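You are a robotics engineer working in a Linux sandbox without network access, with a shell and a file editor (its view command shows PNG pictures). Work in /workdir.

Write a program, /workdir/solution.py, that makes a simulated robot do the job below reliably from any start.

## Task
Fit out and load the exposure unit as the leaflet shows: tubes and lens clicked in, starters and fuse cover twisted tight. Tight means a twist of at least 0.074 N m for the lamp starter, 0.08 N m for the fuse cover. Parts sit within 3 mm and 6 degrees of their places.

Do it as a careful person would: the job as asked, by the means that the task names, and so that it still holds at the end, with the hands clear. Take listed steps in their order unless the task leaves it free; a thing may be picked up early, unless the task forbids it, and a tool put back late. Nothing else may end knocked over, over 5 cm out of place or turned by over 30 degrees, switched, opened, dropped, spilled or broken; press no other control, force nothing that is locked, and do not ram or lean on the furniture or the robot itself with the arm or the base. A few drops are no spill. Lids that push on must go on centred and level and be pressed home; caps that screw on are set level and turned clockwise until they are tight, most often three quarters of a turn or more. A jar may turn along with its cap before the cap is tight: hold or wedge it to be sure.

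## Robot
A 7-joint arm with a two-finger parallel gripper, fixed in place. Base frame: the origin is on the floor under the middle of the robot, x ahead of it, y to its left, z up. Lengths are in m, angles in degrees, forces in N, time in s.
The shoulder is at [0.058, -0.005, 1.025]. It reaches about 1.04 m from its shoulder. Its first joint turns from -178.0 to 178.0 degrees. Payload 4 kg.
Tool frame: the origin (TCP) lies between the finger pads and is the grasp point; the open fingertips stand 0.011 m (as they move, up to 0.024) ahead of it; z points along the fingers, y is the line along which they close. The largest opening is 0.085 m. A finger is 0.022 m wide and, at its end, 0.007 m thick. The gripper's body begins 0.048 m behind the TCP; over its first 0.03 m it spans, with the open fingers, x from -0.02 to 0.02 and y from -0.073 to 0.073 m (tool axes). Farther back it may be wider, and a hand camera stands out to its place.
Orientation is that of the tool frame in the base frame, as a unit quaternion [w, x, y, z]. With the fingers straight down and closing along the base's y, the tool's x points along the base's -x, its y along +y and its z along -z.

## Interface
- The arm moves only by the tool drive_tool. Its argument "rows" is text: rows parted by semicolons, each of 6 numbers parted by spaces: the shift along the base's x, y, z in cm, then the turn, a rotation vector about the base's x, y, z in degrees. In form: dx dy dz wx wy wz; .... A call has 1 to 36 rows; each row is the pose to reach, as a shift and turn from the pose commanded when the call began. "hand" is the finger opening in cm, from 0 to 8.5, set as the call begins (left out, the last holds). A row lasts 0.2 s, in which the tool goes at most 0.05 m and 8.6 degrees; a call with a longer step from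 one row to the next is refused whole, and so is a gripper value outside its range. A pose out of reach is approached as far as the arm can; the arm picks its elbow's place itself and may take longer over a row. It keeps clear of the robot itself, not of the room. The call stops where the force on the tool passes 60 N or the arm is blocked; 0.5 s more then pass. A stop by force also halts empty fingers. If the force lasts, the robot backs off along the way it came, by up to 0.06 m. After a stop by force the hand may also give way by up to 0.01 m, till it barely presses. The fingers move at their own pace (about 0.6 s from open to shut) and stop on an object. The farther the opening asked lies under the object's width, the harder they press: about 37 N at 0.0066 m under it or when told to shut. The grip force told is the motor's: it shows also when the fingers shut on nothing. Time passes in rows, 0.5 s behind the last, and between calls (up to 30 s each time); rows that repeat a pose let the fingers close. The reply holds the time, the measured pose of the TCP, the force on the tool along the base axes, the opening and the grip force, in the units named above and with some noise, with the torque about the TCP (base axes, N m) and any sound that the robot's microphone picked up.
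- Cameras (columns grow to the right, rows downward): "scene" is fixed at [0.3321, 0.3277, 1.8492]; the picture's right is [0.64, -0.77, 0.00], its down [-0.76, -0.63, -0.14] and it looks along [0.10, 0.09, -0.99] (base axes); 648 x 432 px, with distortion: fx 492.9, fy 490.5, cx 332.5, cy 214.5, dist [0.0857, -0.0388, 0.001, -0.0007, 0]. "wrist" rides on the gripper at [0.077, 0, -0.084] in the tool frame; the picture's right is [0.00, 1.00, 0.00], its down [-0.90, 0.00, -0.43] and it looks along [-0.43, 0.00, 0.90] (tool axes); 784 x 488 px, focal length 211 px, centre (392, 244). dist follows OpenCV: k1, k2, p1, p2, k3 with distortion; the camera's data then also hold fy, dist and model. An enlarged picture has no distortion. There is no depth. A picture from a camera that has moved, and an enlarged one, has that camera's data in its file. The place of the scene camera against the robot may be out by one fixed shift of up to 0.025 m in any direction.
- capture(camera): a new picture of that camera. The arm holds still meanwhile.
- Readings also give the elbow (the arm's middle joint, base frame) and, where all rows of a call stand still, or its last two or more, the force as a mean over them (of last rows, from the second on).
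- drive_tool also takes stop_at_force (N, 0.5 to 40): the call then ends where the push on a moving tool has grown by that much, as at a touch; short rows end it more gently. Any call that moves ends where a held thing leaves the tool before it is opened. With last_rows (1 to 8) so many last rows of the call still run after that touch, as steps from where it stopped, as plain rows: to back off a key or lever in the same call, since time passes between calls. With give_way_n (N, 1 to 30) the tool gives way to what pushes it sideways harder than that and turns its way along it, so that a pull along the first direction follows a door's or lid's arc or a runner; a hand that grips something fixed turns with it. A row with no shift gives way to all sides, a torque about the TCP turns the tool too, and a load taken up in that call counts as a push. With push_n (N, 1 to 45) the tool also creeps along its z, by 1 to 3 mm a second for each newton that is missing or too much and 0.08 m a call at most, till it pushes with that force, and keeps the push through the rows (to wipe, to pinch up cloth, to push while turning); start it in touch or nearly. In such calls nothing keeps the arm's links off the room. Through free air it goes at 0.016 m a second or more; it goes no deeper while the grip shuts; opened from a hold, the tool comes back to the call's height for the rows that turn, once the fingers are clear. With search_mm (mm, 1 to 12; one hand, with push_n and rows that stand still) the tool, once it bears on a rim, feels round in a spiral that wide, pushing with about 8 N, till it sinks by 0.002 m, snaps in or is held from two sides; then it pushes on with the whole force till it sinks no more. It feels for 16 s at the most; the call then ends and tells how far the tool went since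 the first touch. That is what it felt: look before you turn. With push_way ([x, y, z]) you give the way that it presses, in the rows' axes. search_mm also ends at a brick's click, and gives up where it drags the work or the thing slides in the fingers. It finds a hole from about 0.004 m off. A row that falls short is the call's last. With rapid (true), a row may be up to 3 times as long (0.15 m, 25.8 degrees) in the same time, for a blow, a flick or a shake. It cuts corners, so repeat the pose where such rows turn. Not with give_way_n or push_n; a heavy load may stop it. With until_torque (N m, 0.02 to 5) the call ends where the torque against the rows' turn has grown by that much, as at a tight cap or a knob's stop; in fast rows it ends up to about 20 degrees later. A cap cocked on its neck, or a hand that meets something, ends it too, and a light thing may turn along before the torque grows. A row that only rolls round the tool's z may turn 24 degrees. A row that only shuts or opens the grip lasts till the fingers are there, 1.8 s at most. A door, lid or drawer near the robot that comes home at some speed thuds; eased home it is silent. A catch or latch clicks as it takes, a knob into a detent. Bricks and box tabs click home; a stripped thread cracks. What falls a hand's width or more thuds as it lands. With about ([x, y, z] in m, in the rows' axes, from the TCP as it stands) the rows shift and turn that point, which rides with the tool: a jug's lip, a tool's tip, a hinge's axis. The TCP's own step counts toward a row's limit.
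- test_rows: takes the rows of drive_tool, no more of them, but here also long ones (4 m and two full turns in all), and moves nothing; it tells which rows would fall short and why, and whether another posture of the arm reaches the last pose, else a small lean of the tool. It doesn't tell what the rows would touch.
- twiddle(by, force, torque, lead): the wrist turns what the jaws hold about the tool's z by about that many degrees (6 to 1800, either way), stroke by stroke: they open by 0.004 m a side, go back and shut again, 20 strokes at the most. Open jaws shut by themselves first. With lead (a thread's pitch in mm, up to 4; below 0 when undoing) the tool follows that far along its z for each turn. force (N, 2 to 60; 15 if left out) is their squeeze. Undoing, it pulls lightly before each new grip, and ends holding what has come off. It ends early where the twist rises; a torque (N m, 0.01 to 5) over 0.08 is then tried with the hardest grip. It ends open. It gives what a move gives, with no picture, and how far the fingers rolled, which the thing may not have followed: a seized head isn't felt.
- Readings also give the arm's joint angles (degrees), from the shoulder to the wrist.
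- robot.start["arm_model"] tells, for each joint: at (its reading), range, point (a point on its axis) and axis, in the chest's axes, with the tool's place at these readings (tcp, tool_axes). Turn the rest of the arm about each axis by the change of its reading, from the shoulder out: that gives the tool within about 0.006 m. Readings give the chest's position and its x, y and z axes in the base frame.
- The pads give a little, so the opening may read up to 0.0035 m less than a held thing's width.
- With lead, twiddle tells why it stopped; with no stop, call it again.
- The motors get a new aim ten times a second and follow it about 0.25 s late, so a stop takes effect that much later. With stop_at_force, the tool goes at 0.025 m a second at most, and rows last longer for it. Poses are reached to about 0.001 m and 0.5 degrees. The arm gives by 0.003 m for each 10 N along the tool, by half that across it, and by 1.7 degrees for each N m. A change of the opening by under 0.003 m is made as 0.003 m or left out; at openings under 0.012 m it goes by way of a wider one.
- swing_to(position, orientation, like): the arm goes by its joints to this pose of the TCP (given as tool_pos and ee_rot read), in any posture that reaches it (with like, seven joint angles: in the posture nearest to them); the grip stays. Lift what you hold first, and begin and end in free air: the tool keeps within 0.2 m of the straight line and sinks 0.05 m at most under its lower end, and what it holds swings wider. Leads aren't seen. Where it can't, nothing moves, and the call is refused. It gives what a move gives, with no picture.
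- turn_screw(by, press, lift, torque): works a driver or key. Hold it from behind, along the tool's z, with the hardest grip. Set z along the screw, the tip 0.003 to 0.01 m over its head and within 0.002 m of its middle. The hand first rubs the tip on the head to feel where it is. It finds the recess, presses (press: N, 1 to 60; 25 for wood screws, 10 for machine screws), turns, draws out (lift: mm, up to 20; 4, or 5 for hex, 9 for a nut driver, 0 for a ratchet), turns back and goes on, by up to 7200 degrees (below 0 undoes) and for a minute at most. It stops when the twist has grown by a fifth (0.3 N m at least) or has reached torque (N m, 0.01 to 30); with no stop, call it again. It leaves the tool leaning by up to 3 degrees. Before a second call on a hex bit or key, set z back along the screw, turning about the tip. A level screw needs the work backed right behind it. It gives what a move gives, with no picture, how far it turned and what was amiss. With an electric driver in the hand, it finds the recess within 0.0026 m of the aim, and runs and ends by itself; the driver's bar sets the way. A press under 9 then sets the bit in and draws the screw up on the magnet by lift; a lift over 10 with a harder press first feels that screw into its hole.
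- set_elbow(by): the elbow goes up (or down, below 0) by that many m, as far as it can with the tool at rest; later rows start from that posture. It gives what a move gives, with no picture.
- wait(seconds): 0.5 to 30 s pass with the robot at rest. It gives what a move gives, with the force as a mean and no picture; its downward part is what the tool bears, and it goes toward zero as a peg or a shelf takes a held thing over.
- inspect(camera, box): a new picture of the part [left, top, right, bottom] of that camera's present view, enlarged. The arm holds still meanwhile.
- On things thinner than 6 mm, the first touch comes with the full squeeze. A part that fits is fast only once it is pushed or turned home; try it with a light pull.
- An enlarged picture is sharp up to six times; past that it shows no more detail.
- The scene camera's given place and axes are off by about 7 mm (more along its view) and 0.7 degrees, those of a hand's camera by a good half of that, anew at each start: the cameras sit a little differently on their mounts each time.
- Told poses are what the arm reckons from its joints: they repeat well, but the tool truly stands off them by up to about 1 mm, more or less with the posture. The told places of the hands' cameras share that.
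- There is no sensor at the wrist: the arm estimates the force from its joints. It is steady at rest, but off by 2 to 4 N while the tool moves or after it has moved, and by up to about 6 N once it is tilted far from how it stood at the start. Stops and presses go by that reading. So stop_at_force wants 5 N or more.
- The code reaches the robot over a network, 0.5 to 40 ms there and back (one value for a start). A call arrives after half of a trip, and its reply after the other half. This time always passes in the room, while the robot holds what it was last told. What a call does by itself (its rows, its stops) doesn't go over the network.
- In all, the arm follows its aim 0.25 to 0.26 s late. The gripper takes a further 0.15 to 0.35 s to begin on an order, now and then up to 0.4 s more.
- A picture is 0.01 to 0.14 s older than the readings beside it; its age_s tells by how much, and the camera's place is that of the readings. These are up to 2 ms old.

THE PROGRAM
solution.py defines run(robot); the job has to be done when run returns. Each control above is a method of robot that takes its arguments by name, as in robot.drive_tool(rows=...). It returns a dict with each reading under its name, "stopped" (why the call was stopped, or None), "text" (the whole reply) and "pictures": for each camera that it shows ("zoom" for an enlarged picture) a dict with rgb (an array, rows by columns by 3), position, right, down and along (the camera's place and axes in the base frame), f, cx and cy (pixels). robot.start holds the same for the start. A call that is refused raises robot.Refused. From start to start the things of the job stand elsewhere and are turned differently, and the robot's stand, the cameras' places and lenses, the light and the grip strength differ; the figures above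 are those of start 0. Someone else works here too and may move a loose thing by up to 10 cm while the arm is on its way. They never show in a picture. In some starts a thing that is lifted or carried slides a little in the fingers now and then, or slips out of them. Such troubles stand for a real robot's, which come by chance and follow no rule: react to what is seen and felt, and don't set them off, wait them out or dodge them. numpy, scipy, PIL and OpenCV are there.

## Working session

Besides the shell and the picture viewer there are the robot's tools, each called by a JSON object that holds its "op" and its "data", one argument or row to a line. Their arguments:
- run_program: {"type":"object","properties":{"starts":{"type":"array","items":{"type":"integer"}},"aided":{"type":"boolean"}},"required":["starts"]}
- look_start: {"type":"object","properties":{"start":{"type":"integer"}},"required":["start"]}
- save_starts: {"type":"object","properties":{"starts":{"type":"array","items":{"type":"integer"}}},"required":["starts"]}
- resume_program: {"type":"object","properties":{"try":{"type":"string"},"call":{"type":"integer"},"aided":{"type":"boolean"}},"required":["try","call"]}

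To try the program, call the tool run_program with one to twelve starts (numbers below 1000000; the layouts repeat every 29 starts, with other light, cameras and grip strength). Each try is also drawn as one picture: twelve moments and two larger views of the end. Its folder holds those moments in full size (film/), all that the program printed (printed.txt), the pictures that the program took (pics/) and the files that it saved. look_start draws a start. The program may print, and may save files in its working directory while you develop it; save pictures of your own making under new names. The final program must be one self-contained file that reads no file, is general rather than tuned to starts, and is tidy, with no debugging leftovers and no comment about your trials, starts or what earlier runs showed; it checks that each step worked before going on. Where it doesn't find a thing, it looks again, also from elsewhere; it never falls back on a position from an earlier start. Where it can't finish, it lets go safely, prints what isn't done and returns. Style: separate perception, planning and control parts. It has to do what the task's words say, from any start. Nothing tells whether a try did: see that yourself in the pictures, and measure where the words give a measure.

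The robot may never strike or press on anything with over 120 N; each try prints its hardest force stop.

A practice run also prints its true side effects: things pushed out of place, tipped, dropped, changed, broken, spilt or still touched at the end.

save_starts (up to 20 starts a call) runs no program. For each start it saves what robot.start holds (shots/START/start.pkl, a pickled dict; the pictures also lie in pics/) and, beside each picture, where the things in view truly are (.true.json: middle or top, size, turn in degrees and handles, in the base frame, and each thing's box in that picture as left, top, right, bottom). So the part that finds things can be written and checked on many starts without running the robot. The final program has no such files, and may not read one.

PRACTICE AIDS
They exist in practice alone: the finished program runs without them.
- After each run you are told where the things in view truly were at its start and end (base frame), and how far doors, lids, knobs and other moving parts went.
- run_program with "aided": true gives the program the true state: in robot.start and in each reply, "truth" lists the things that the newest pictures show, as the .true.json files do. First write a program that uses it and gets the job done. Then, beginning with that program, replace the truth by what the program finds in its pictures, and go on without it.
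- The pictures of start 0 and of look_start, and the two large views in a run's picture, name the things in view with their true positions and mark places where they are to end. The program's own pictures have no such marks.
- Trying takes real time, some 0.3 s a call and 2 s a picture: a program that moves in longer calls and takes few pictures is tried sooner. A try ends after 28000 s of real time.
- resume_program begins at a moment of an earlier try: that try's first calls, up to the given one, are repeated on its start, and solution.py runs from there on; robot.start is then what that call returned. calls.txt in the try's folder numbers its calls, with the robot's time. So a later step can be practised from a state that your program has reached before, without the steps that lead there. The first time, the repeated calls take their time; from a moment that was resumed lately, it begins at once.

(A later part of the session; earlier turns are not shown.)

View /workdir/tmp/a.png

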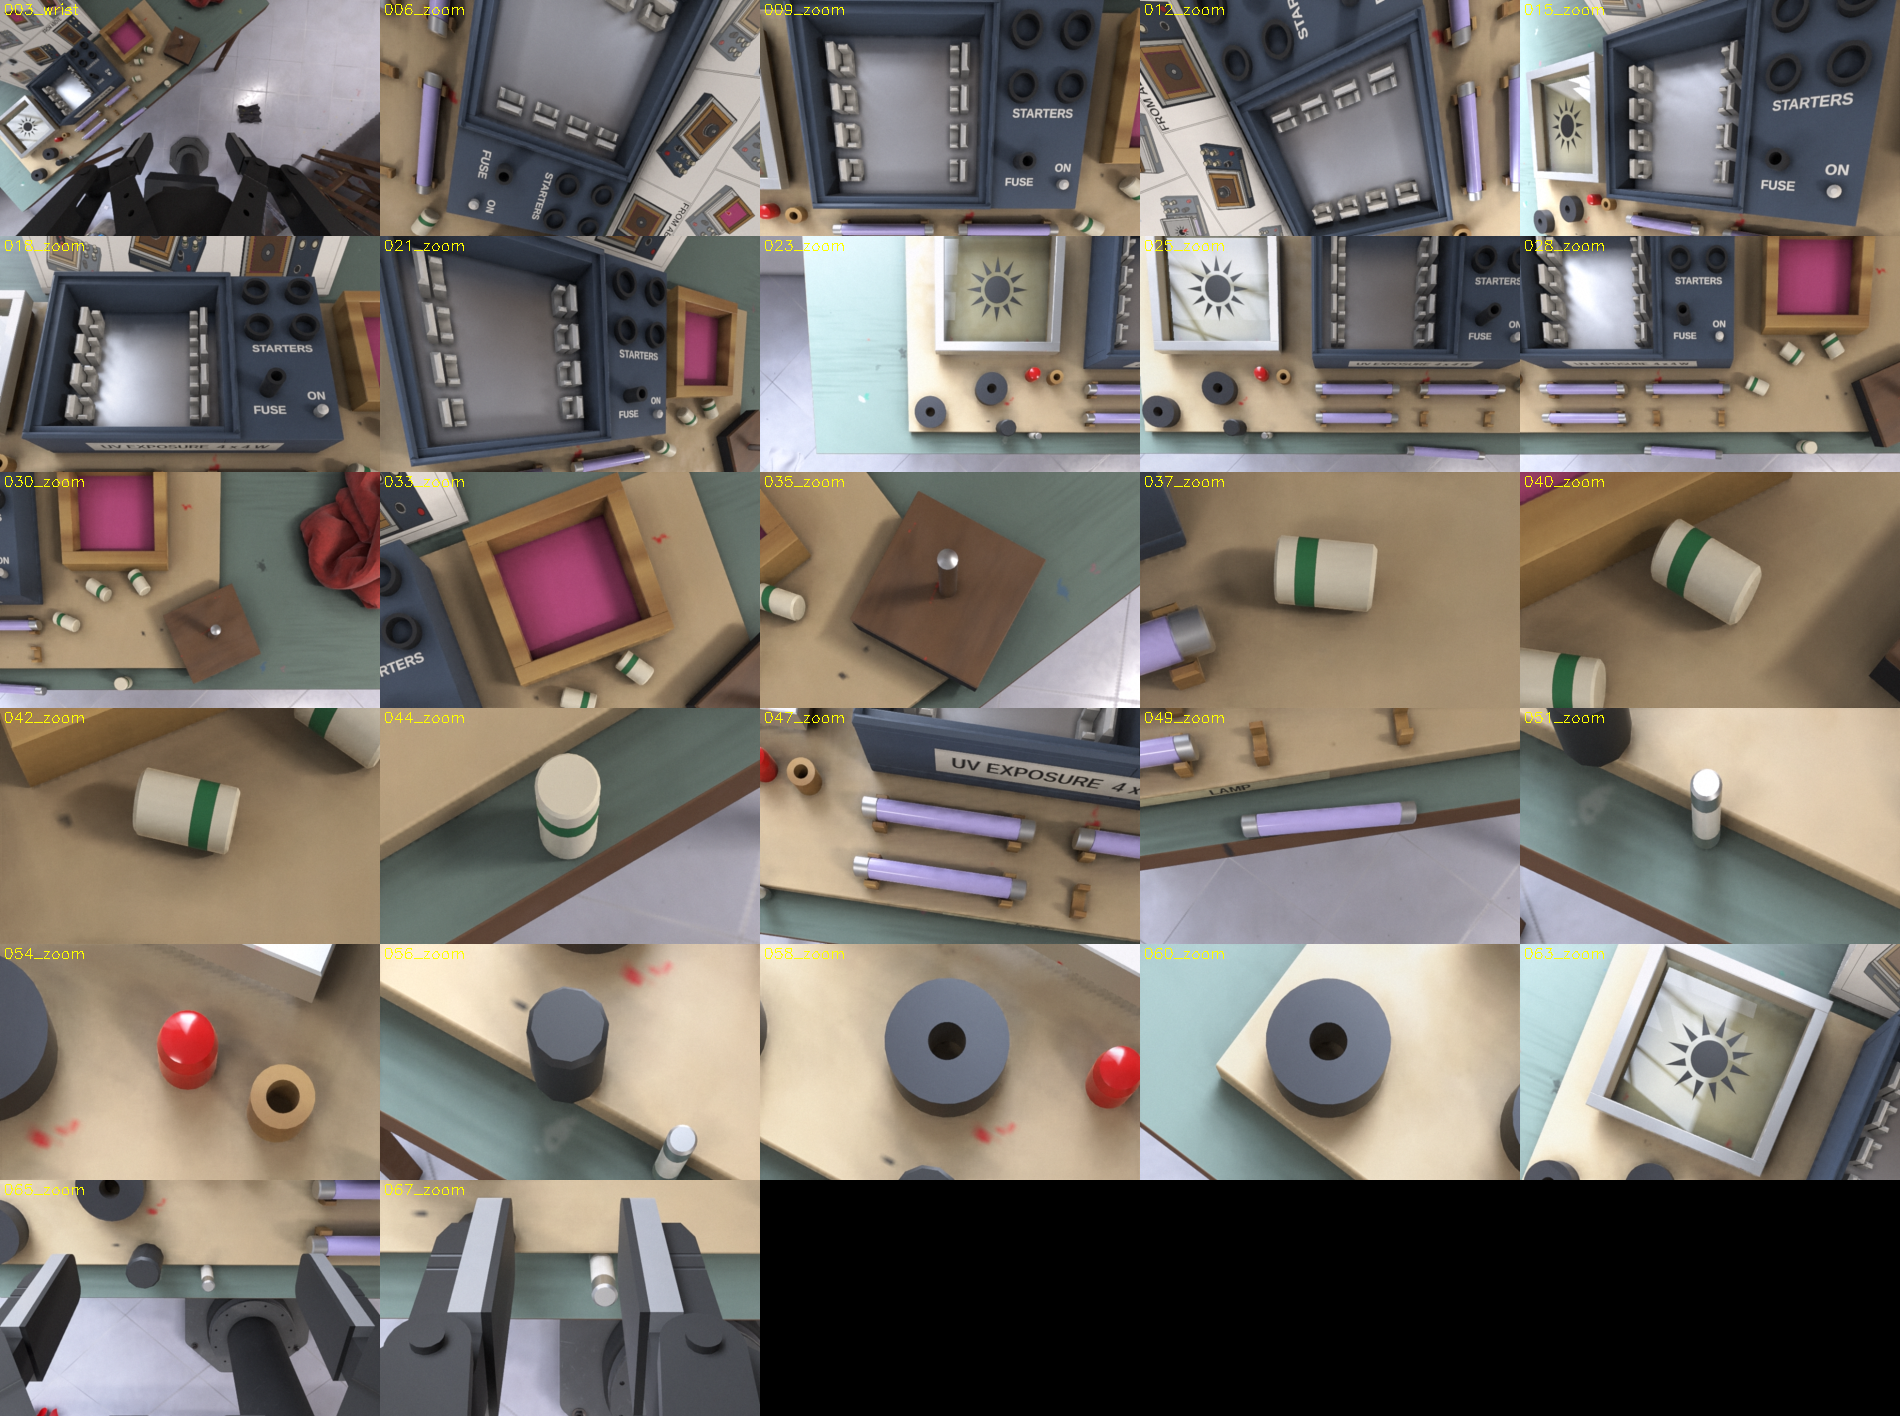

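{"op": "run_program", "data": {
  "starts": [2,3,4,5,6,7,8,11,14,17,19,21],
  "aided": true
}}

```text
start 2: the program ran to its end; ended at 95 s after 49 calls; force stops 0; side effects: none; picture: runs/011_start2/film.png
truly, at the start (base frame, m): ring weight middle [0.183, 0.491, 0.76], turned -58.0 degrees; ring weight middle [0.077, 0.602, 0.756], turned 49.0 degrees; cartridge fuse middle [0.234, 0.537, 0.771], turned -152.0 degrees; glass top middle [0.328, 0.632, 0.768], turned -45.0 degrees; coated screen middle [0.811, 0.23, 0.765], turned 40.0 degrees; pressure pad middle [0.728, 0.019, 0.789], turned 44.0 degrees; lamp tube middle [0.376, 0.369, 0.764], turned -45.0 degrees; lamp tube middle [0.496, 0.249, 0.764], turned -45.0 degrees; lamp tube middle [0.343, 0.336, 0.764], turned -45.0 degrees; lamp tube middle [0.463, 0.215, 0.764], turned -45.0 degrees; lamp starter middle [0.632, 0.116, 0.763], turned 33.0 degrees; lamp starter middle [0.657, 0.172, 0.763], turned 80.0 degrees; lamp starter middle [0.55, 0.054, 0.75], turned -128.0 degrees; lamp starter middle [0.619, 0.052, 0.763], turned 120.0 degrees; fuse cover middle [0.222, 0.395, 0.753], turned 140.0 degrees; pilot lens middle [0.274, 0.49, 0.762], turned 66.0 degrees
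truly, at the end (base frame, m): ring weight middle [0.183, 0.491, 0.76], turned -58.0 degrees; ring weight middle [0.077, 0.602, 0.756], turned 49.0 degrees; cartridge fuse middle [0.234, 0.537, 0.771], turned -152.0 degrees; glass top middle [0.328, 0.632, 0.768], turned -45.0 degrees; coated screen middle [0.811, 0.23, 0.765], turned 40.0 degrees; pressure pad middle [0.728, 0.019, 0.789], turned 44.0 degrees; lamp tube middle [0.376, 0.369, 0.764], turned -45.0 degrees; lamp tube middle [0.496, 0.249, 0.764], turned -45.0 degrees; lamp tube middle [0.343, 0.336, 0.764], turned -45.0 degrees; lamp tube middle [0.463, 0.215, 0.764], turned -45.0 degrees; lamp starter middle [0.632, 0.116, 0.763], turned 33.0 degrees; lamp starter middle [0.657, 0.172, 0.763], turned 80.0 degrees; lamp starter middle [0.55, 0.054, 0.75], turned -128.0 degrees; lamp starter middle [0.619, 0.052, 0.763], turned 120.0 degrees; fuse cover middle [0.222, 0.395, 0.753], turned 140.0 degrees; pilot lens middle [0.274, 0.49, 0.762], turned 66.0 degrees
refused unit it found no way there; nothing moved
refused survey it found no way there; nothing moved
refused fuse cover it found no way there; nothing moved

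start 3: the program ran to its end; ended at 99 s after 51 calls; force stops 0; side effects: none; picture: runs/011_start3/film.png
truly, at the start (base frame, m): ring weight middle [0.051, 0.577, 0.756], turned -47.0 degrees; ring weight middle [0.121, 0.622, 0.76], turned 129.0 degrees; cartridge fuse middle [0.18, 0.745, 0.771], turned -137.0 degrees; glass top middle [0.293, 0.668, 0.768], turned -45.0 degrees; coated screen middle [0.722, 0.262, 0.765], turned -45.0 degrees; pressure pad middle [0.653, 0.047, 0.789], turned 157.0 degrees; lamp tube middle [0.341, 0.404, 0.764], turned -45.0 degrees; lamp tube middle [0.461, 0.284, 0.764], turned -45.0 degrees; lamp tube middle [0.307, 0.371, 0.764], turned -45.0 degrees; lamp tube middle [0.428, 0.251, 0.764], turned -45.0 degrees; lamp starter middle [0.584, 0.253, 0.763], turned 44.0 degrees; lamp starter middle [0.499, 0.188, 0.763], turned 130.0 degrees; lamp starter middle [0.762, 0.135, 0.763], turned 44.0 degrees; lamp starter middle [0.525, 0.146, 0.763], turned -35.0 degrees; fuse cover middle [0.229, 0.462, 0.767], turned -45.0 degrees; pilot lens middle [0.189, 0.504, 0.762], turned 117.0 degrees
truly, at the end (base frame, m): ring weight middle [0.051, 0.577, 0.756], turned -47.0 degrees; ring weight middle [0.121, 0.622, 0.76], turned 129.0 degrees; cartridge fuse middle [0.18, 0.745, 0.771], turned -137.0 degrees; glass top middle [0.293, 0.668, 0.768], turned -45.0 degrees; coated screen middle [0.722, 0.262, 0.765], turned -45.0 degrees; pressure pad middle [0.653, 0.047, 0.789], turned 157.0 degrees; lamp tube middle [0.341, 0.404, 0.764], turned -45.0 degrees; lamp tube middle [0.461, 0.284, 0.764], turned -45.0 degrees; lamp tube middle [0.307, 0.371, 0.764], turned -45.0 degrees; lamp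 tube middle [0.428, 0.251, 0.764], turned -45.0 degrees; lamp starter middle [0.584, 0.253, 0.763], turned 44.0 degrees; lamp starter middle [0.499, 0.188, 0.763], turned 130.0 degrees; lamp starter middle [0.762, 0.135, 0.763], turned 44.0 degrees; lamp starter middle [0.525, 0.146, 0.763], turned -35.0 degrees; fuse cover middle [0.229, 0.462, 0.767], turned -45.0 degrees; pilot lens middle [0.189, 0.504, 0.762], turned 117.0 degrees
refused survey it found no way there; nothing moved

start 4: the program ran to its end; ended at 96 s after 51 calls; force stops 0; side effects: none; picture: runs/011_start4/film.png
truly, at the start (base frame, m): ring weight middle [0.185, 0.522, 0.76], turned -137.0 degrees; ring weight middle [0.121, 0.564, 0.76], turned 32.0 degrees; cartridge fuse middle [0.317, 0.433, 0.771], turned -36.0 degrees; glass top middle [0.328, 0.632, 0.768], turned -45.0 degrees; coated screen middle [0.757, 0.227, 0.765], turned -45.0 degrees; pressure pad middle [0.743, -0.038, 0.788], turned -161.0 degrees; lamp tube middle [0.376, 0.369, 0.764], turned -45.0 degrees; lamp tube middle [0.496, 0.249, 0.764], turned -45.0 degrees; lamp tube middle [0.343, 0.336, 0.764], turned -45.0 degrees; lamp tube middle [0.463, 0.215, 0.764], turned -45.0 degrees; lamp starter middle [0.592, 0.062, 0.762], turned 108.0 degrees; lamp starter middle [0.543, 0.158, 0.762], turned -6.0 degrees; lamp starter middle [0.834, 0.131, 0.763], turned -54.0 degrees; lamp starter middle [0.566, 0.09, 0.763], turned -51.0 degrees; fuse cover middle [0.264, 0.427, 0.767], turned -45.0 degrees; pilot lens middle [0.116, 0.71, 0.75], turned 46.0 degrees
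truly, at the end (base frame, m): ring weight middle [0.185, 0.522, 0.76], turned -137.0 degrees; ring weight middle [0.121, 0.564, 0.76], turned 32.0 degrees; cartridge fuse middle [0.317, 0.433, 0.771], turned -36.0 degrees; glass top middle [0.328, 0.632, 0.768], turned -45.0 degrees; coated screen middle [0.757, 0.227, 0.765], turned -45.0 degrees; pressure pad middle [0.791, -0.028, 0.785], turned -162.0 degrees; lamp tube middle [0.376, 0.369, 0.764], turned -45.0 degrees; lamp tube middle [0.496, 0.249, 0.764], turned -45.0 degrees; lamp tube middle [0.343, 0.336, 0.764], turned -45.0 degrees; lamp tube middle [0.463, 0.215, 0.764], turned -45.0 degrees; lamp starter middle [0.592, 0.062, 0.762], turned 108.0 degrees; lamp starter middle [0.543, 0.158, 0.762], turned -6.0 degrees; lamp starter middle [0.834, 0.131, 0.763], turned -54.0 degrees; lamp starter middle [0.566, 0.09, 0.763], turned -51.0 degrees; fuse cover middle [0.264, 0.427, 0.767], turned -45.0 degrees; pilot lens middle [0.116, 0.71, 0.75], turned 46.0 degrees
refused survey it found no way there; nothing moved

start 5: the program ran to its end; ended at 95 s after 53 calls; force stops 0; side effects: none; picture: runs/011_start5/film.png
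truly, at the start (base frame, m): ring weight middle [0.169, 0.605, 0.76], turned 42.0 degrees; ring weight middle [0.079, 0.641, 0.76], turned -134.0 degrees; cartridge fuse middle [0.111, 0.596, 0.759], turned -83.0 degrees; glass top middle [0.328, 0.703, 0.768], turned -45.0 degrees; coated screen middle [0.757, 0.298, 0.765], turned -45.0 degrees; pressure pad middle [0.704, 0.091, 0.789], turned 153.0 degrees; lamp tube middle [0.376, 0.44, 0.764], turned -45.0 degrees; lamp tube middle [0.496, 0.319, 0.764], turned -45.0 degrees; lamp tube middle [0.343, 0.406, 0.764], turned -45.0 degrees; lamp tube middle [0.391, 0.308, 0.748], turned 137.0 degrees; lamp starter middle [0.491, 0.203, 0.75], turned -138.0 degrees; lamp starter middle [0.589, 0.199, 0.763], turned 125.0 degrees; lamp starter middle [0.482, 0.261, 0.763], turned 27.0 degrees; lamp starter middle [0.415, 0.354, 0.763], turned 68.0 degrees; fuse cover middle [0.2, 0.52, 0.767], turned -51.0 degrees; pilot lens middle [0.269, 0.522, 0.762], turned 156.0 degrees
truly, at the end (base frame, m): ring weight middle [0.169, 0.605, 0.76], turned 42.0 degrees; ring weight middle [0.079, 0.641, 0.76], turned -134.0 degrees; cartridge fuse middle [0.111, 0.596, 0.759], turned -83.0 degrees; glass top middle [0.328, 0.703, 0.768], turned -45.0 degrees; coated screen middle [0.757, 0.298, 0.765], turned -45.0 degrees; pressure pad middle [0.704, 0.091, 0.789], turned 153.0 degrees; lamp tube middle [0.376, 0.44, 0.764], turned -45.0 degrees; lamp tube middle [0.496, 0.319, 0.764], turned -45.0 degrees; lamp tube middle [0.343, 0.406, 0.764], turned -45.0 degrees; lamp tube middle [0.391, 0.308, 0.748], turned 137.0 degrees; lamp starter middle [0.491, 0.203, 0.75], turned -138.0 degrees; lamp starter middle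 [0.589, 0.199, 0.763], turned 125.0 degrees; lamp starter middle [0.482, 0.261, 0.763], turned 27.0 degrees; lamp starter middle [0.415, 0.354, 0.763], turned 68.0 degrees; fuse cover middle [0.2, 0.52, 0.767], turned -51.0 degrees; pilot lens middle [0.269, 0.522, 0.762], turned 156.0 degrees
refused lamp tube it found no way there; nothing moved

start 6: the program ran to its end; ended at 94 s after 52 calls; force stops 0; side effects: none; picture: runs/011_start6/film.png
truly, at the start (base frame, m): ring weight middle [0.231, 0.563, 0.76], turned -45.0 degrees; ring weight middle [0.175, 0.691, 0.758], turned 141.0 degrees; cartridge fuse middle [0.387, 0.518, 0.771], turned 23.0 degrees; glass top middle [0.363, 0.668, 0.768], turned -45.0 degrees; coated screen middle [0.793, 0.262, 0.765], turned -45.0 degrees; pressure pad middle [0.764, -0.012, 0.788], turned 138.0 degrees; lamp tube middle [0.411, 0.404, 0.764], turned -45.0 degrees; lamp tube middle [0.531, 0.284, 0.764], turned -45.0 degrees; lamp tube middle [0.378, 0.371, 0.764], turned -45.0 degrees; lamp tube middle [0.498, 0.251, 0.764], turned -45.0 degrees; lamp starter middle [0.624, 0.111, 0.762], turned 25.0 degrees; lamp starter middle [0.653, 0.25, 0.762], turned -8.0 degrees; lamp starter middle [0.585, 0.162, 0.763], turned -14.0 degrees; lamp starter middle [0.822, 0.142, 0.763], turned 98.0 degrees; fuse cover middle [0.238, 0.489, 0.767], turned -29.0 degrees; pilot lens middle [0.328, 0.485, 0.762], turned -70.0 degrees
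truly, at the end (base frame, m): ring weight middle [0.231, 0.563, 0.76], turned -45.0 degrees; ring weight middle [0.175, 0.691, 0.758], turned 141.0 degrees; cartridge fuse middle [0.387, 0.518, 0.771], turned 23.0 degrees; glass top middle [0.363, 0.668, 0.768], turned -45.0 degrees; coated screen middle [0.793, 0.262, 0.765], turned -45.0 degrees; pressure pad middle [0.764, -0.012, 0.788], turned 138.0 degrees; lamp tube middle [0.411, 0.404, 0.764], turned -45.0 degrees; lamp tube middle [0.531, 0.284, 0.764], turned -45.0 degrees; lamp tube middle [0.378, 0.371, 0.764], turned -45.0 degrees; lamp tube middle [0.498, 0.251, 0.764], turned -45.0 degrees; lamp starter middle [0.624, 0.111, 0.762], turned 25.0 degrees; lamp starter middle [0.653, 0.25, 0.762], turned -8.0 degrees; lamp starter middle [0.585, 0.162, 0.763], turned -14.0 degrees; lamp starter middle [0.822, 0.142, 0.763], turned 98.0 degrees; fuse cover middle [0.238, 0.489, 0.767], turned -29.0 degrees; pilot lens middle [0.328, 0.485, 0.762], turned -70.0 degrees

start 7: the program ran to its end; ended at 88 s after 46 calls; force stops 0; side effects: none; picture: runs/011_start7/film.png
truly, at the start (base frame, m): ring weight middle [0.16, 0.492, 0.76], turned -45.0 degrees; ring weight middle [0.08, 0.561, 0.76], turned -101.0 degrees; cartridge fuse middle [0.309, 0.252, 0.759], turned -147.0 degrees; glass top middle [0.293, 0.597, 0.768], turned -45.0 degrees; coated screen middle [0.722, 0.192, 0.765], turned -45.0 degrees; pressure pad middle [0.749, -0.013, 0.789], turned 44.0 degrees; lamp tube middle [0.341, 0.333, 0.764], turned -45.0 degrees; lamp tube middle [0.461, 0.213, 0.764], turned -45.0 degrees; lamp tube middle [0.307, 0.3, 0.764], turned -45.0 degrees; lamp tube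 middle [0.428, 0.18, 0.764], turned -45.0 degrees; lamp starter middle [0.638, 0.041, 0.763], turned 94.0 degrees; lamp starter middle [0.655, 0.094, 0.763], turned -16.0 degrees; lamp starter middle [0.609, 0.153, 0.763], turned 107.0 degrees; lamp starter middle [0.508, 0.05, 0.757], turned -113.0 degrees; fuse cover middle [0.199, 0.392, 0.767], turned -45.0 degrees; pilot lens middle [0.235, 0.441, 0.762], turned 30.0 degrees
truly, at the end (base frame, m): ring weight middle [0.16, 0.492, 0.76], turned -45.0 degrees; ring weight middle [0.08, 0.561, 0.76], turned -101.0 degrees; cartridge fuse middle [0.309, 0.252, 0.759], turned -147.0 degrees; glass top middle [0.293, 0.597, 0.768], turned -45.0 degrees; coated screen middle [0.722, 0.192, 0.765], turned -45.0 degrees; pressure pad middle [0.749, -0.013, 0.789], turned 44.0 degrees; lamp tube middle [0.341, 0.333, 0.764], turned -45.0 degrees; lamp tube middle [0.461, 0.213, 0.764], turned -45.0 degrees; lamp tube middle [0.307, 0.3, 0.764], turned -45.0 degrees; lamp tube middle [0.428, 0.18, 0.764], turned -45.0 degrees; lamp starter middle [0.638, 0.041, 0.763], turned 94.0 degrees; lamp starter middle [0.655, 0.094, 0.763], turned -16.0 degrees; lamp starter middle [0.609, 0.153, 0.763], turned 107.0 degrees; lamp starter middle [0.508, 0.05, 0.757], turned -113.0 degrees; fuse cover middle [0.199, 0.392, 0.767], turned -45.0 degrees; pilot lens middle [0.235, 0.441, 0.762], turned 30.0 degrees
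refused unit it found no way there; nothing moved
refused survey it found no way there; nothing moved
refused lamp starter it found no way there; nothing moved
refused lamp tube it found no way there; nothing moved
refused cartridge fuse it found no way there; nothing moved
refused fuse cover it found no way there; nothing moved

start 8: the program ran to its end; ended at 84 s after 45 calls; force stops 0; side effects: none; picture: runs/011_start8/film.png
truly, at the start (base frame, m): ring weight middle [0.108, 0.386, 0.758], turned 170.0 degrees; ring weight middle [0.051, 0.577, 0.756], turned -110.0 degrees; cartridge fuse middle [0.155, 0.32, 0.745], turned -46.0 degrees; glass top middle [0.257, 0.561, 0.768], turned -45.0 degrees; coated screen middle [0.765, 0.18, 0.765], turned 119.0 degrees; pressure pad middle [0.642, -0.04, 0.789], turned 136.0 degrees; lamp tube middle [0.305, 0.298, 0.764], turned -45.0 degrees; lamp tube middle [0.425, 0.178, 0.764], turned -45.0 degrees; lamp tube middle [0.272, 0.265, 0.764], turned -45.0 degrees; lamp tube middle [0.392, 0.145, 0.764], turned -45.0 degrees; lamp starter middle [0.542, 0.118, 0.763], turned 56.0 degrees; lamp starter middle [0.544, -0.014, 0.763], turned 30.0 degrees; lamp starter middle [0.566, 0.083, 0.763], turned 48.0 degrees; lamp starter middle [0.483, -0.011, 0.75], turned -153.0 degrees; fuse cover middle [0.085, 0.62, 0.754], turned -129.0 degrees; pilot lens middle [0.195, 0.419, 0.762], turned 116.0 degrees
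truly, at the end (base frame, m): ring weight middle [0.108, 0.386, 0.758], turned 170.0 degrees; ring weight middle [0.051, 0.577, 0.756], turned -110.0 degrees; cartridge fuse middle [0.155, 0.32, 0.745], turned -46.0 degrees; glass top middle [0.257, 0.561, 0.768], turned -45.0 degrees; coated screen middle [0.765, 0.18, 0.765], turned 119.0 degrees; pressure pad middle [0.642, -0.04, 0.789], turned 136.0 degrees; lamp tube middle [0.305, 0.298, 0.764], turned -45.0 degrees; lamp tube middle [0.425, 0.178, 0.764], turned -45.0 degrees; lamp tube middle [0.272, 0.265, 0.764], turned -45.0 degrees; lamp tube middle [0.392, 0.145, 0.764], turned -45.0 degrees; lamp starter middle [0.542, 0.118, 0.763], turned 56.0 degrees; lamp starter middle [0.544, -0.014, 0.763], turned 30.0 degrees; lamp starter middle [0.566, 0.083, 0.763], turned 48.0 degrees; lamp starter middle [0.483, -0.011, 0.75], turned -153.0 degrees; fuse cover middle [0.085, 0.62, 0.754], turned -129.0 degrees; pilot lens middle [0.195, 0.419, 0.762], turned 116.0 degrees
refused unit it found no way there; nothing moved
refused survey it found no way there; nothing moved
refused lamp starter it found no way there; nothing moved
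refused lamp tube it found no way there; nothing moved
refused cartridge fuse it found no way there; nothing moved
refused pilot lens it found no way there; nothing moved
refused ring weight it found no way there; nothing moved

start 11: the program ran to its end; ended at 94 s after 51 calls; force stops 0; side effects: none; picture: runs/011_start11/film.png
truly, at the start (base frame, m): ring weight middle [0.195, 0.457, 0.76], turned -45.0 degrees; ring weight middle [0.144, 0.538, 0.76], turned 70.0 degrees; cartridge fuse middle [0.223, 0.492, 0.771], turned 18.0 degrees; glass top middle [0.328, 0.561, 0.768], turned -45.0 degrees; coated screen middle [0.757, 0.156, 0.765], turned -45.0 degrees; pressure pad middle [0.697, -0.027, 0.789], turned -45.0 degrees; lamp tube middle [0.376, 0.298, 0.764], turned -45.0 degrees; lamp tube middle [0.496, 0.178, 0.764], turned -45.0 degrees; lamp tube middle [0.286, 0.274, 0.748], turned -45.0 degrees; lamp tube middle [0.417, 0.159, 0.76], turned 141.0 degrees; lamp starter middle [0.595, 0.107, 0.769], turned -45.0 degrees; lamp starter middle [0.619, 0.012, 0.763], turned 44.0 degrees; lamp starter middle [0.648, 0.11, 0.763], turned 132.0 degrees; lamp starter middle [0.817, 0.026, 0.763], turned -100.0 degrees; fuse cover middle [0.209, 0.335, 0.753], turned -48.0 degrees; pilot lens middle [0.35, 0.274, 0.762], turned -164.0 degrees
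truly, at the end (base frame, m): ring weight middle [0.195, 0.457, 0.76], turned -45.0 degrees; ring weight middle [0.144, 0.538, 0.76], turned 70.0 degrees; cartridge fuse middle [0.223, 0.492, 0.771], turned 18.0 degrees; glass top middle [0.328, 0.561, 0.768], turned -45.0 degrees; coated screen middle [0.757, 0.156, 0.765], turned -45.0 degrees; pressure pad middle [0.697, -0.027, 0.789], turned -45.0 degrees; lamp tube middle [0.376, 0.298, 0.764], turned -45.0 degrees; lamp tube middle [0.496, 0.178, 0.764], turned -45.0 degrees; lamp tube middle [0.286, 0.274, 0.748], turned -45.0 degrees; lamp tube middle [0.417, 0.159, 0.76], turned 141.0 degrees; lamp starter middle [0.595, 0.107, 0.769], turned -45.0 degrees; lamp starter middle [0.619, 0.012, 0.763], turned 44.0 degrees; lamp starter middle [0.648, 0.11, 0.763], turned 132.0 degrees; lamp starter middle [0.817, 0.026, 0.763], turned -100.0 degrees; fuse cover middle [0.209, 0.335, 0.753], turned -48.0 degrees; pilot lens middle [0.35, 0.274, 0.762], turned -164.0 degrees
refused lamp tube it found no way there; nothing moved
refused lamp tube it found no way there; nothing moved
refused lamp tube it found no way there; nothing moved
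refused pilot lens it found no way there; nothing moved
refused fuse cover it found no way there; nothing moved

start 14: the program ran to its end; ended at 85 s after 44 calls; force stops 0; side effects: none; picture: runs/011_start14/film.png
truly, at the start (base frame, m): ring weight middle [0.089, 0.492, 0.76], turned -45.0 degrees; ring weight middle [0.025, 0.604, 0.76], turned -159.0 degrees; cartridge fuse middle [0.3, 0.495, 0.771], turned 68.0 degrees; glass top middle [0.222, 0.597, 0.768], turned -45.0 degrees; coated screen middle [0.651, 0.192, 0.765], turned -45.0 degrees; pressure pad middle [0.591, 0.008, 0.789], turned -45.0 degrees; lamp tube middle [0.27, 0.333, 0.764], turned -45.0 degrees; lamp tube middle [0.39, 0.213, 0.764], turned -45.0 degrees; lamp tube middle [0.237, 0.3, 0.764], turned -45.0 degrees; lamp tube middle [0.357, 0.18, 0.764], turned -45.0 degrees; lamp starter middle [0.457, 0.085, 0.763], turned 23.0 degrees; lamp starter middle [0.472, 0.145, 0.763], turned 20.0 degrees; lamp starter middle [0.552, 0.134, 0.763], turned 53.0 degrees; lamp starter middle [0.491, 0.047, 0.763], turned -31.0 degrees; fuse cover middle [0.103, 0.413, 0.767], turned -3.0 degrees; pilot lens middle [0.164, 0.431, 0.762], turned 100.0 degrees
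truly, at the end (base frame, m): ring weight middle [0.089, 0.492, 0.76], turned -45.0 degrees; ring weight middle [0.025, 0.604, 0.76], turned -159.0 degrees; cartridge fuse middle [0.3, 0.495, 0.771], turned 68.0 degrees; glass top middle [0.222, 0.597, 0.768], turned -45.0 degrees; coated screen middle [0.651, 0.192, 0.765], turned -45.0 degrees; pressure pad middle [0.591, 0.008, 0.789], turned -45.0 degrees; lamp tube middle [0.27, 0.333, 0.764], turned -45.0 degrees; lamp tube middle [0.39, 0.213, 0.764], turned -45.0 degrees; lamp tube middle [0.237, 0.3, 0.764], turned -45.0 degrees; lamp tube middle [0.357, 0.18, 0.764], turned -45.0 degrees; lamp starter middle [0.457, 0.085, 0.763], turned 23.0 degrees; lamp starter middle [0.472, 0.145, 0.763], turned 20.0 degrees; lamp starter middle [0.552, 0.134, 0.763], turned 53.0 degrees; lamp starter middle [0.491, 0.047, 0.763], turned -31.0 degrees; fuse cover middle [0.103, 0.413, 0.767], turned -3.0 degrees; pilot lens middle [0.164, 0.431, 0.762], turned 100.0 degrees
refused unit it found no way there; nothing moved
refused survey it found no way there; nothing moved
refused lamp starter it found no way there; nothing moved
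refused lamp starter it found no way there; nothing moved
refused lamp starter it found no way there; nothing moved
refused lamp tube it found no way there; nothing moved
refused pilot lens it found no way there; nothing moved
refused fuse cover it found no way there; nothing moved

start 17: the program ran to its end; ended at 91 s after 51 calls; force stops 0; side effects: none; picture: runs/011_start17/film.png
truly, at the start (base frame, m): ring weight middle [0.561, 0.335, 0.76], turned -90.0 degrees; ring weight middle [0.557, 0.434, 0.76], turned -105.0 degrees; cartridge fuse middle [0.683, 0.196, 0.771], turned -97.0 degrees; glass top middle [0.729, 0.315, 0.768], turned -90.0 degrees; coated screen middle [0.746, -0.275, 0.765], turned -90.0 degrees; pressure pad middle [0.553, -0.452, 0.788], turned -115.0 degrees; lamp tube middle [0.577, 0.095, 0.764], turned -90.0 degrees; lamp tube middle [0.577, -0.075, 0.764], turned -90.0 degrees; lamp tube middle [0.53, 0.095, 0.764], turned -90.0 degrees; lamp tube middle [0.53, -0.075, 0.764], turned -90.0 degrees; lamp starter middle [0.482, -0.167, 0.751], turned -180.0 degrees; lamp starter middle [0.61, -0.233, 0.762], turned -91.0 degrees; lamp starter middle [0.541, -0.195, 0.769], turned -90.0 degrees; lamp starter middle [0.559, -0.288, 0.763], turned -167.0 degrees; fuse cover middle [0.557, 0.219, 0.767], turned -109.0 degrees; pilot lens middle [0.561, 0.272, 0.762], turned -90.0 degrees
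truly, at the end (base frame, m): ring weight middle [0.561, 0.335, 0.76], turned -90.0 degrees; ring weight middle [0.557, 0.434, 0.76], turned -105.0 degrees; cartridge fuse middle [0.683, 0.196, 0.771], turned -97.0 degrees; glass top middle [0.729, 0.315, 0.768], turned -90.0 degrees; coated screen middle [0.746, -0.275, 0.765], turned -90.0 degrees; pressure pad middle [0.553, -0.452, 0.788], turned -115.0 degrees; lamp tube middle [0.577, 0.095, 0.764], turned -90.0 degrees; lamp tube middle [0.577, -0.075, 0.764], turned -90.0 degrees; lamp tube middle [0.53, 0.095, 0.764], turned -90.0 degrees; lamp tube middle [0.53, -0.075, 0.764], turned -90.0 degrees; lamp starter middle [0.482, -0.167, 0.751], turned -180.0 degrees; lamp starter middle [0.61, -0.233, 0.762], turned -91.0 degrees; lamp starter middle [0.541, -0.195, 0.769], turned -90.0 degrees; lamp starter middle [0.559, -0.288, 0.763], turned -167.0 degrees; fuse cover middle [0.557, 0.219, 0.767], turned -109.0 degrees; pilot lens middle [0.561, 0.272, 0.762], turned -90.0 degrees
refused lamp starter it found no way there; nothing moved

start 19: the program ran to its end; ended at 96 s after 50 calls; force stops 0; side effects: none; picture: runs/011_start19/film.png
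truly, at the start (base frame, m): ring weight middle [-0.016, 0.65, 0.756], turned 16.0 degrees; ring weight middle [0.074, 0.732, 0.758], turned -84.0 degrees; cartridge fuse middle [0.092, 0.525, 0.745], turned -38.0 degrees; glass top middle [0.257, 0.703, 0.768], turned -45.0 degrees; coated screen middle [0.687, 0.298, 0.765], turned -45.0 degrees; pressure pad middle [0.641, 0.081, 0.789], turned -94.0 degrees; lamp tube middle [0.305, 0.44, 0.764], turned -45.0 degrees; lamp tube middle [0.425, 0.319, 0.764], turned -45.0 degrees; lamp tube middle [0.272, 0.406, 0.764], turned -45.0 degrees; lamp tube middle [0.392, 0.286, 0.764], turned -45.0 degrees; lamp starter middle [0.574, 0.176, 0.762], turned 39.0 degrees; lamp starter middle [0.559, 0.268, 0.762], turned 58.0 degrees; lamp starter middle [0.477, 0.15, 0.757], turned -95.0 degrees; lamp starter middle [0.496, 0.241, 0.763], turned -45.0 degrees; fuse cover middle [0.18, 0.484, 0.767], turned 140.0 degrees; pilot lens middle [0.221, 0.561, 0.762], turned -22.0 degrees
truly, at the end (base frame, m): ring weight middle [-0.016, 0.65, 0.756], turned 16.0 degrees; ring weight middle [0.074, 0.732, 0.758], turned -84.0 degrees; glass top middle [0.257, 0.703, 0.768], turned -45.0 degrees; coated screen middle [0.687, 0.298, 0.765], turned -45.0 degrees; pressure pad middle [0.641, 0.081, 0.789], turned -94.0 degrees; lamp tube middle [0.305, 0.44, 0.764], turned -45.0 degrees; lamp tube middle [0.425, 0.319, 0.764], turned -45.0 degrees; lamp tube middle [0.272, 0.406, 0.764], turned -45.0 degrees; lamp tube middle [0.392, 0.286, 0.764], turned -45.0 degrees; lamp starter middle [0.574, 0.176, 0.762], turned 39.0 degrees; lamp starter middle [0.559, 0.268, 0.762], turned 58.0 degrees; lamp starter middle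 [0.477, 0.15, 0.757], turned -95.0 degrees; lamp starter middle [0.496, 0.241, 0.763], turned -45.0 degrees; fuse cover middle [0.18, 0.484, 0.767], turned 140.0 degrees; pilot lens middle [0.221, 0.561, 0.762], turned -22.0 degrees; lamp board middle [0.432, 0.446, 0.753], turned -45.0 degrees
refused survey it found no way there; nothing moved
refused lamp starter it found no way there; nothing moved

start 21: the program ran to its end; ended at 105 s after 52 calls; force stops 0; side effects: none; picture: runs/011_start21/film.png
truly, at the start (base frame, m): ring weight middle [0.526, 0.359, 0.76], turned -25.0 degrees; ring weight middle [0.556, 0.469, 0.757], turned 9.0 degrees; cartridge fuse middle [0.47, 0.207, 0.771], turned 55.0 degrees; glass top middle [0.679, 0.315, 0.768], turned -90.0 degrees; coated screen middle [0.696, -0.275, 0.765], turned -90.0 degrees; pressure pad middle [0.499, -0.38, 0.789], turned 0.0 degrees; lamp tube middle [0.527, 0.095, 0.764], turned -90.0 degrees; lamp tube middle [0.527, -0.075, 0.764], turned -90.0 degrees; lamp tube middle [0.48, 0.095, 0.764], turned -90.0 degrees; lamp tube middle [0.48, -0.075, 0.764], turned -90.0 degrees; lamp starter middle [0.631, -0.387, 0.763], turned 10.0 degrees; lamp starter middle [0.546, -0.248, 0.769], turned -90.0 degrees; lamp starter middle [0.619, -0.169, 0.763], turned -4.0 degrees; lamp starter middle [0.478, -0.261, 0.763], turned 3.0 degrees; fuse cover middle [0.643, 0.448, 0.767], turned -20.0 degrees; pilot lens middle [0.676, 0.191, 0.762], turned 101.0 degrees
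truly, at the end (base frame, m): ring weight middle [0.526, 0.359, 0.76], turned -25.0 degrees; ring weight middle [0.556, 0.469, 0.757], turned 9.0 degrees; cartridge fuse middle [0.47, 0.207, 0.771], turned 55.0 degrees; glass top middle [0.679, 0.315, 0.768], turned -90.0 degrees; coated screen middle [0.696, -0.275, 0.765], turned -90.0 degrees; pressure pad middle [0.499, -0.38, 0.789], turned 0.0 degrees; lamp tube middle [0.527, 0.095, 0.764], turned -90.0 degrees; lamp tube middle [0.527, -0.075, 0.764], turned -90.0 degrees; lamp tube middle [0.48, 0.095, 0.764], turned -90.0 degrees; lamp tube middle [0.48, -0.075, 0.764], turned -90.0 degrees; lamp starter middle [0.631, -0.387, 0.763], turned 10.0 degrees; lamp starter middle [0.546, -0.248, 0.769], turned -90.0 degrees; lamp starter middle [0.619, -0.169, 0.763], turned -4.0 degrees; lamp starter middle [0.478, -0.261, 0.763], turned 3.0 degrees; fuse cover middle [0.643, 0.448, 0.767], turned -20.0 degrees; pilot lens middle [0.676, 0.191, 0.762], turned 101.0 degrees
```

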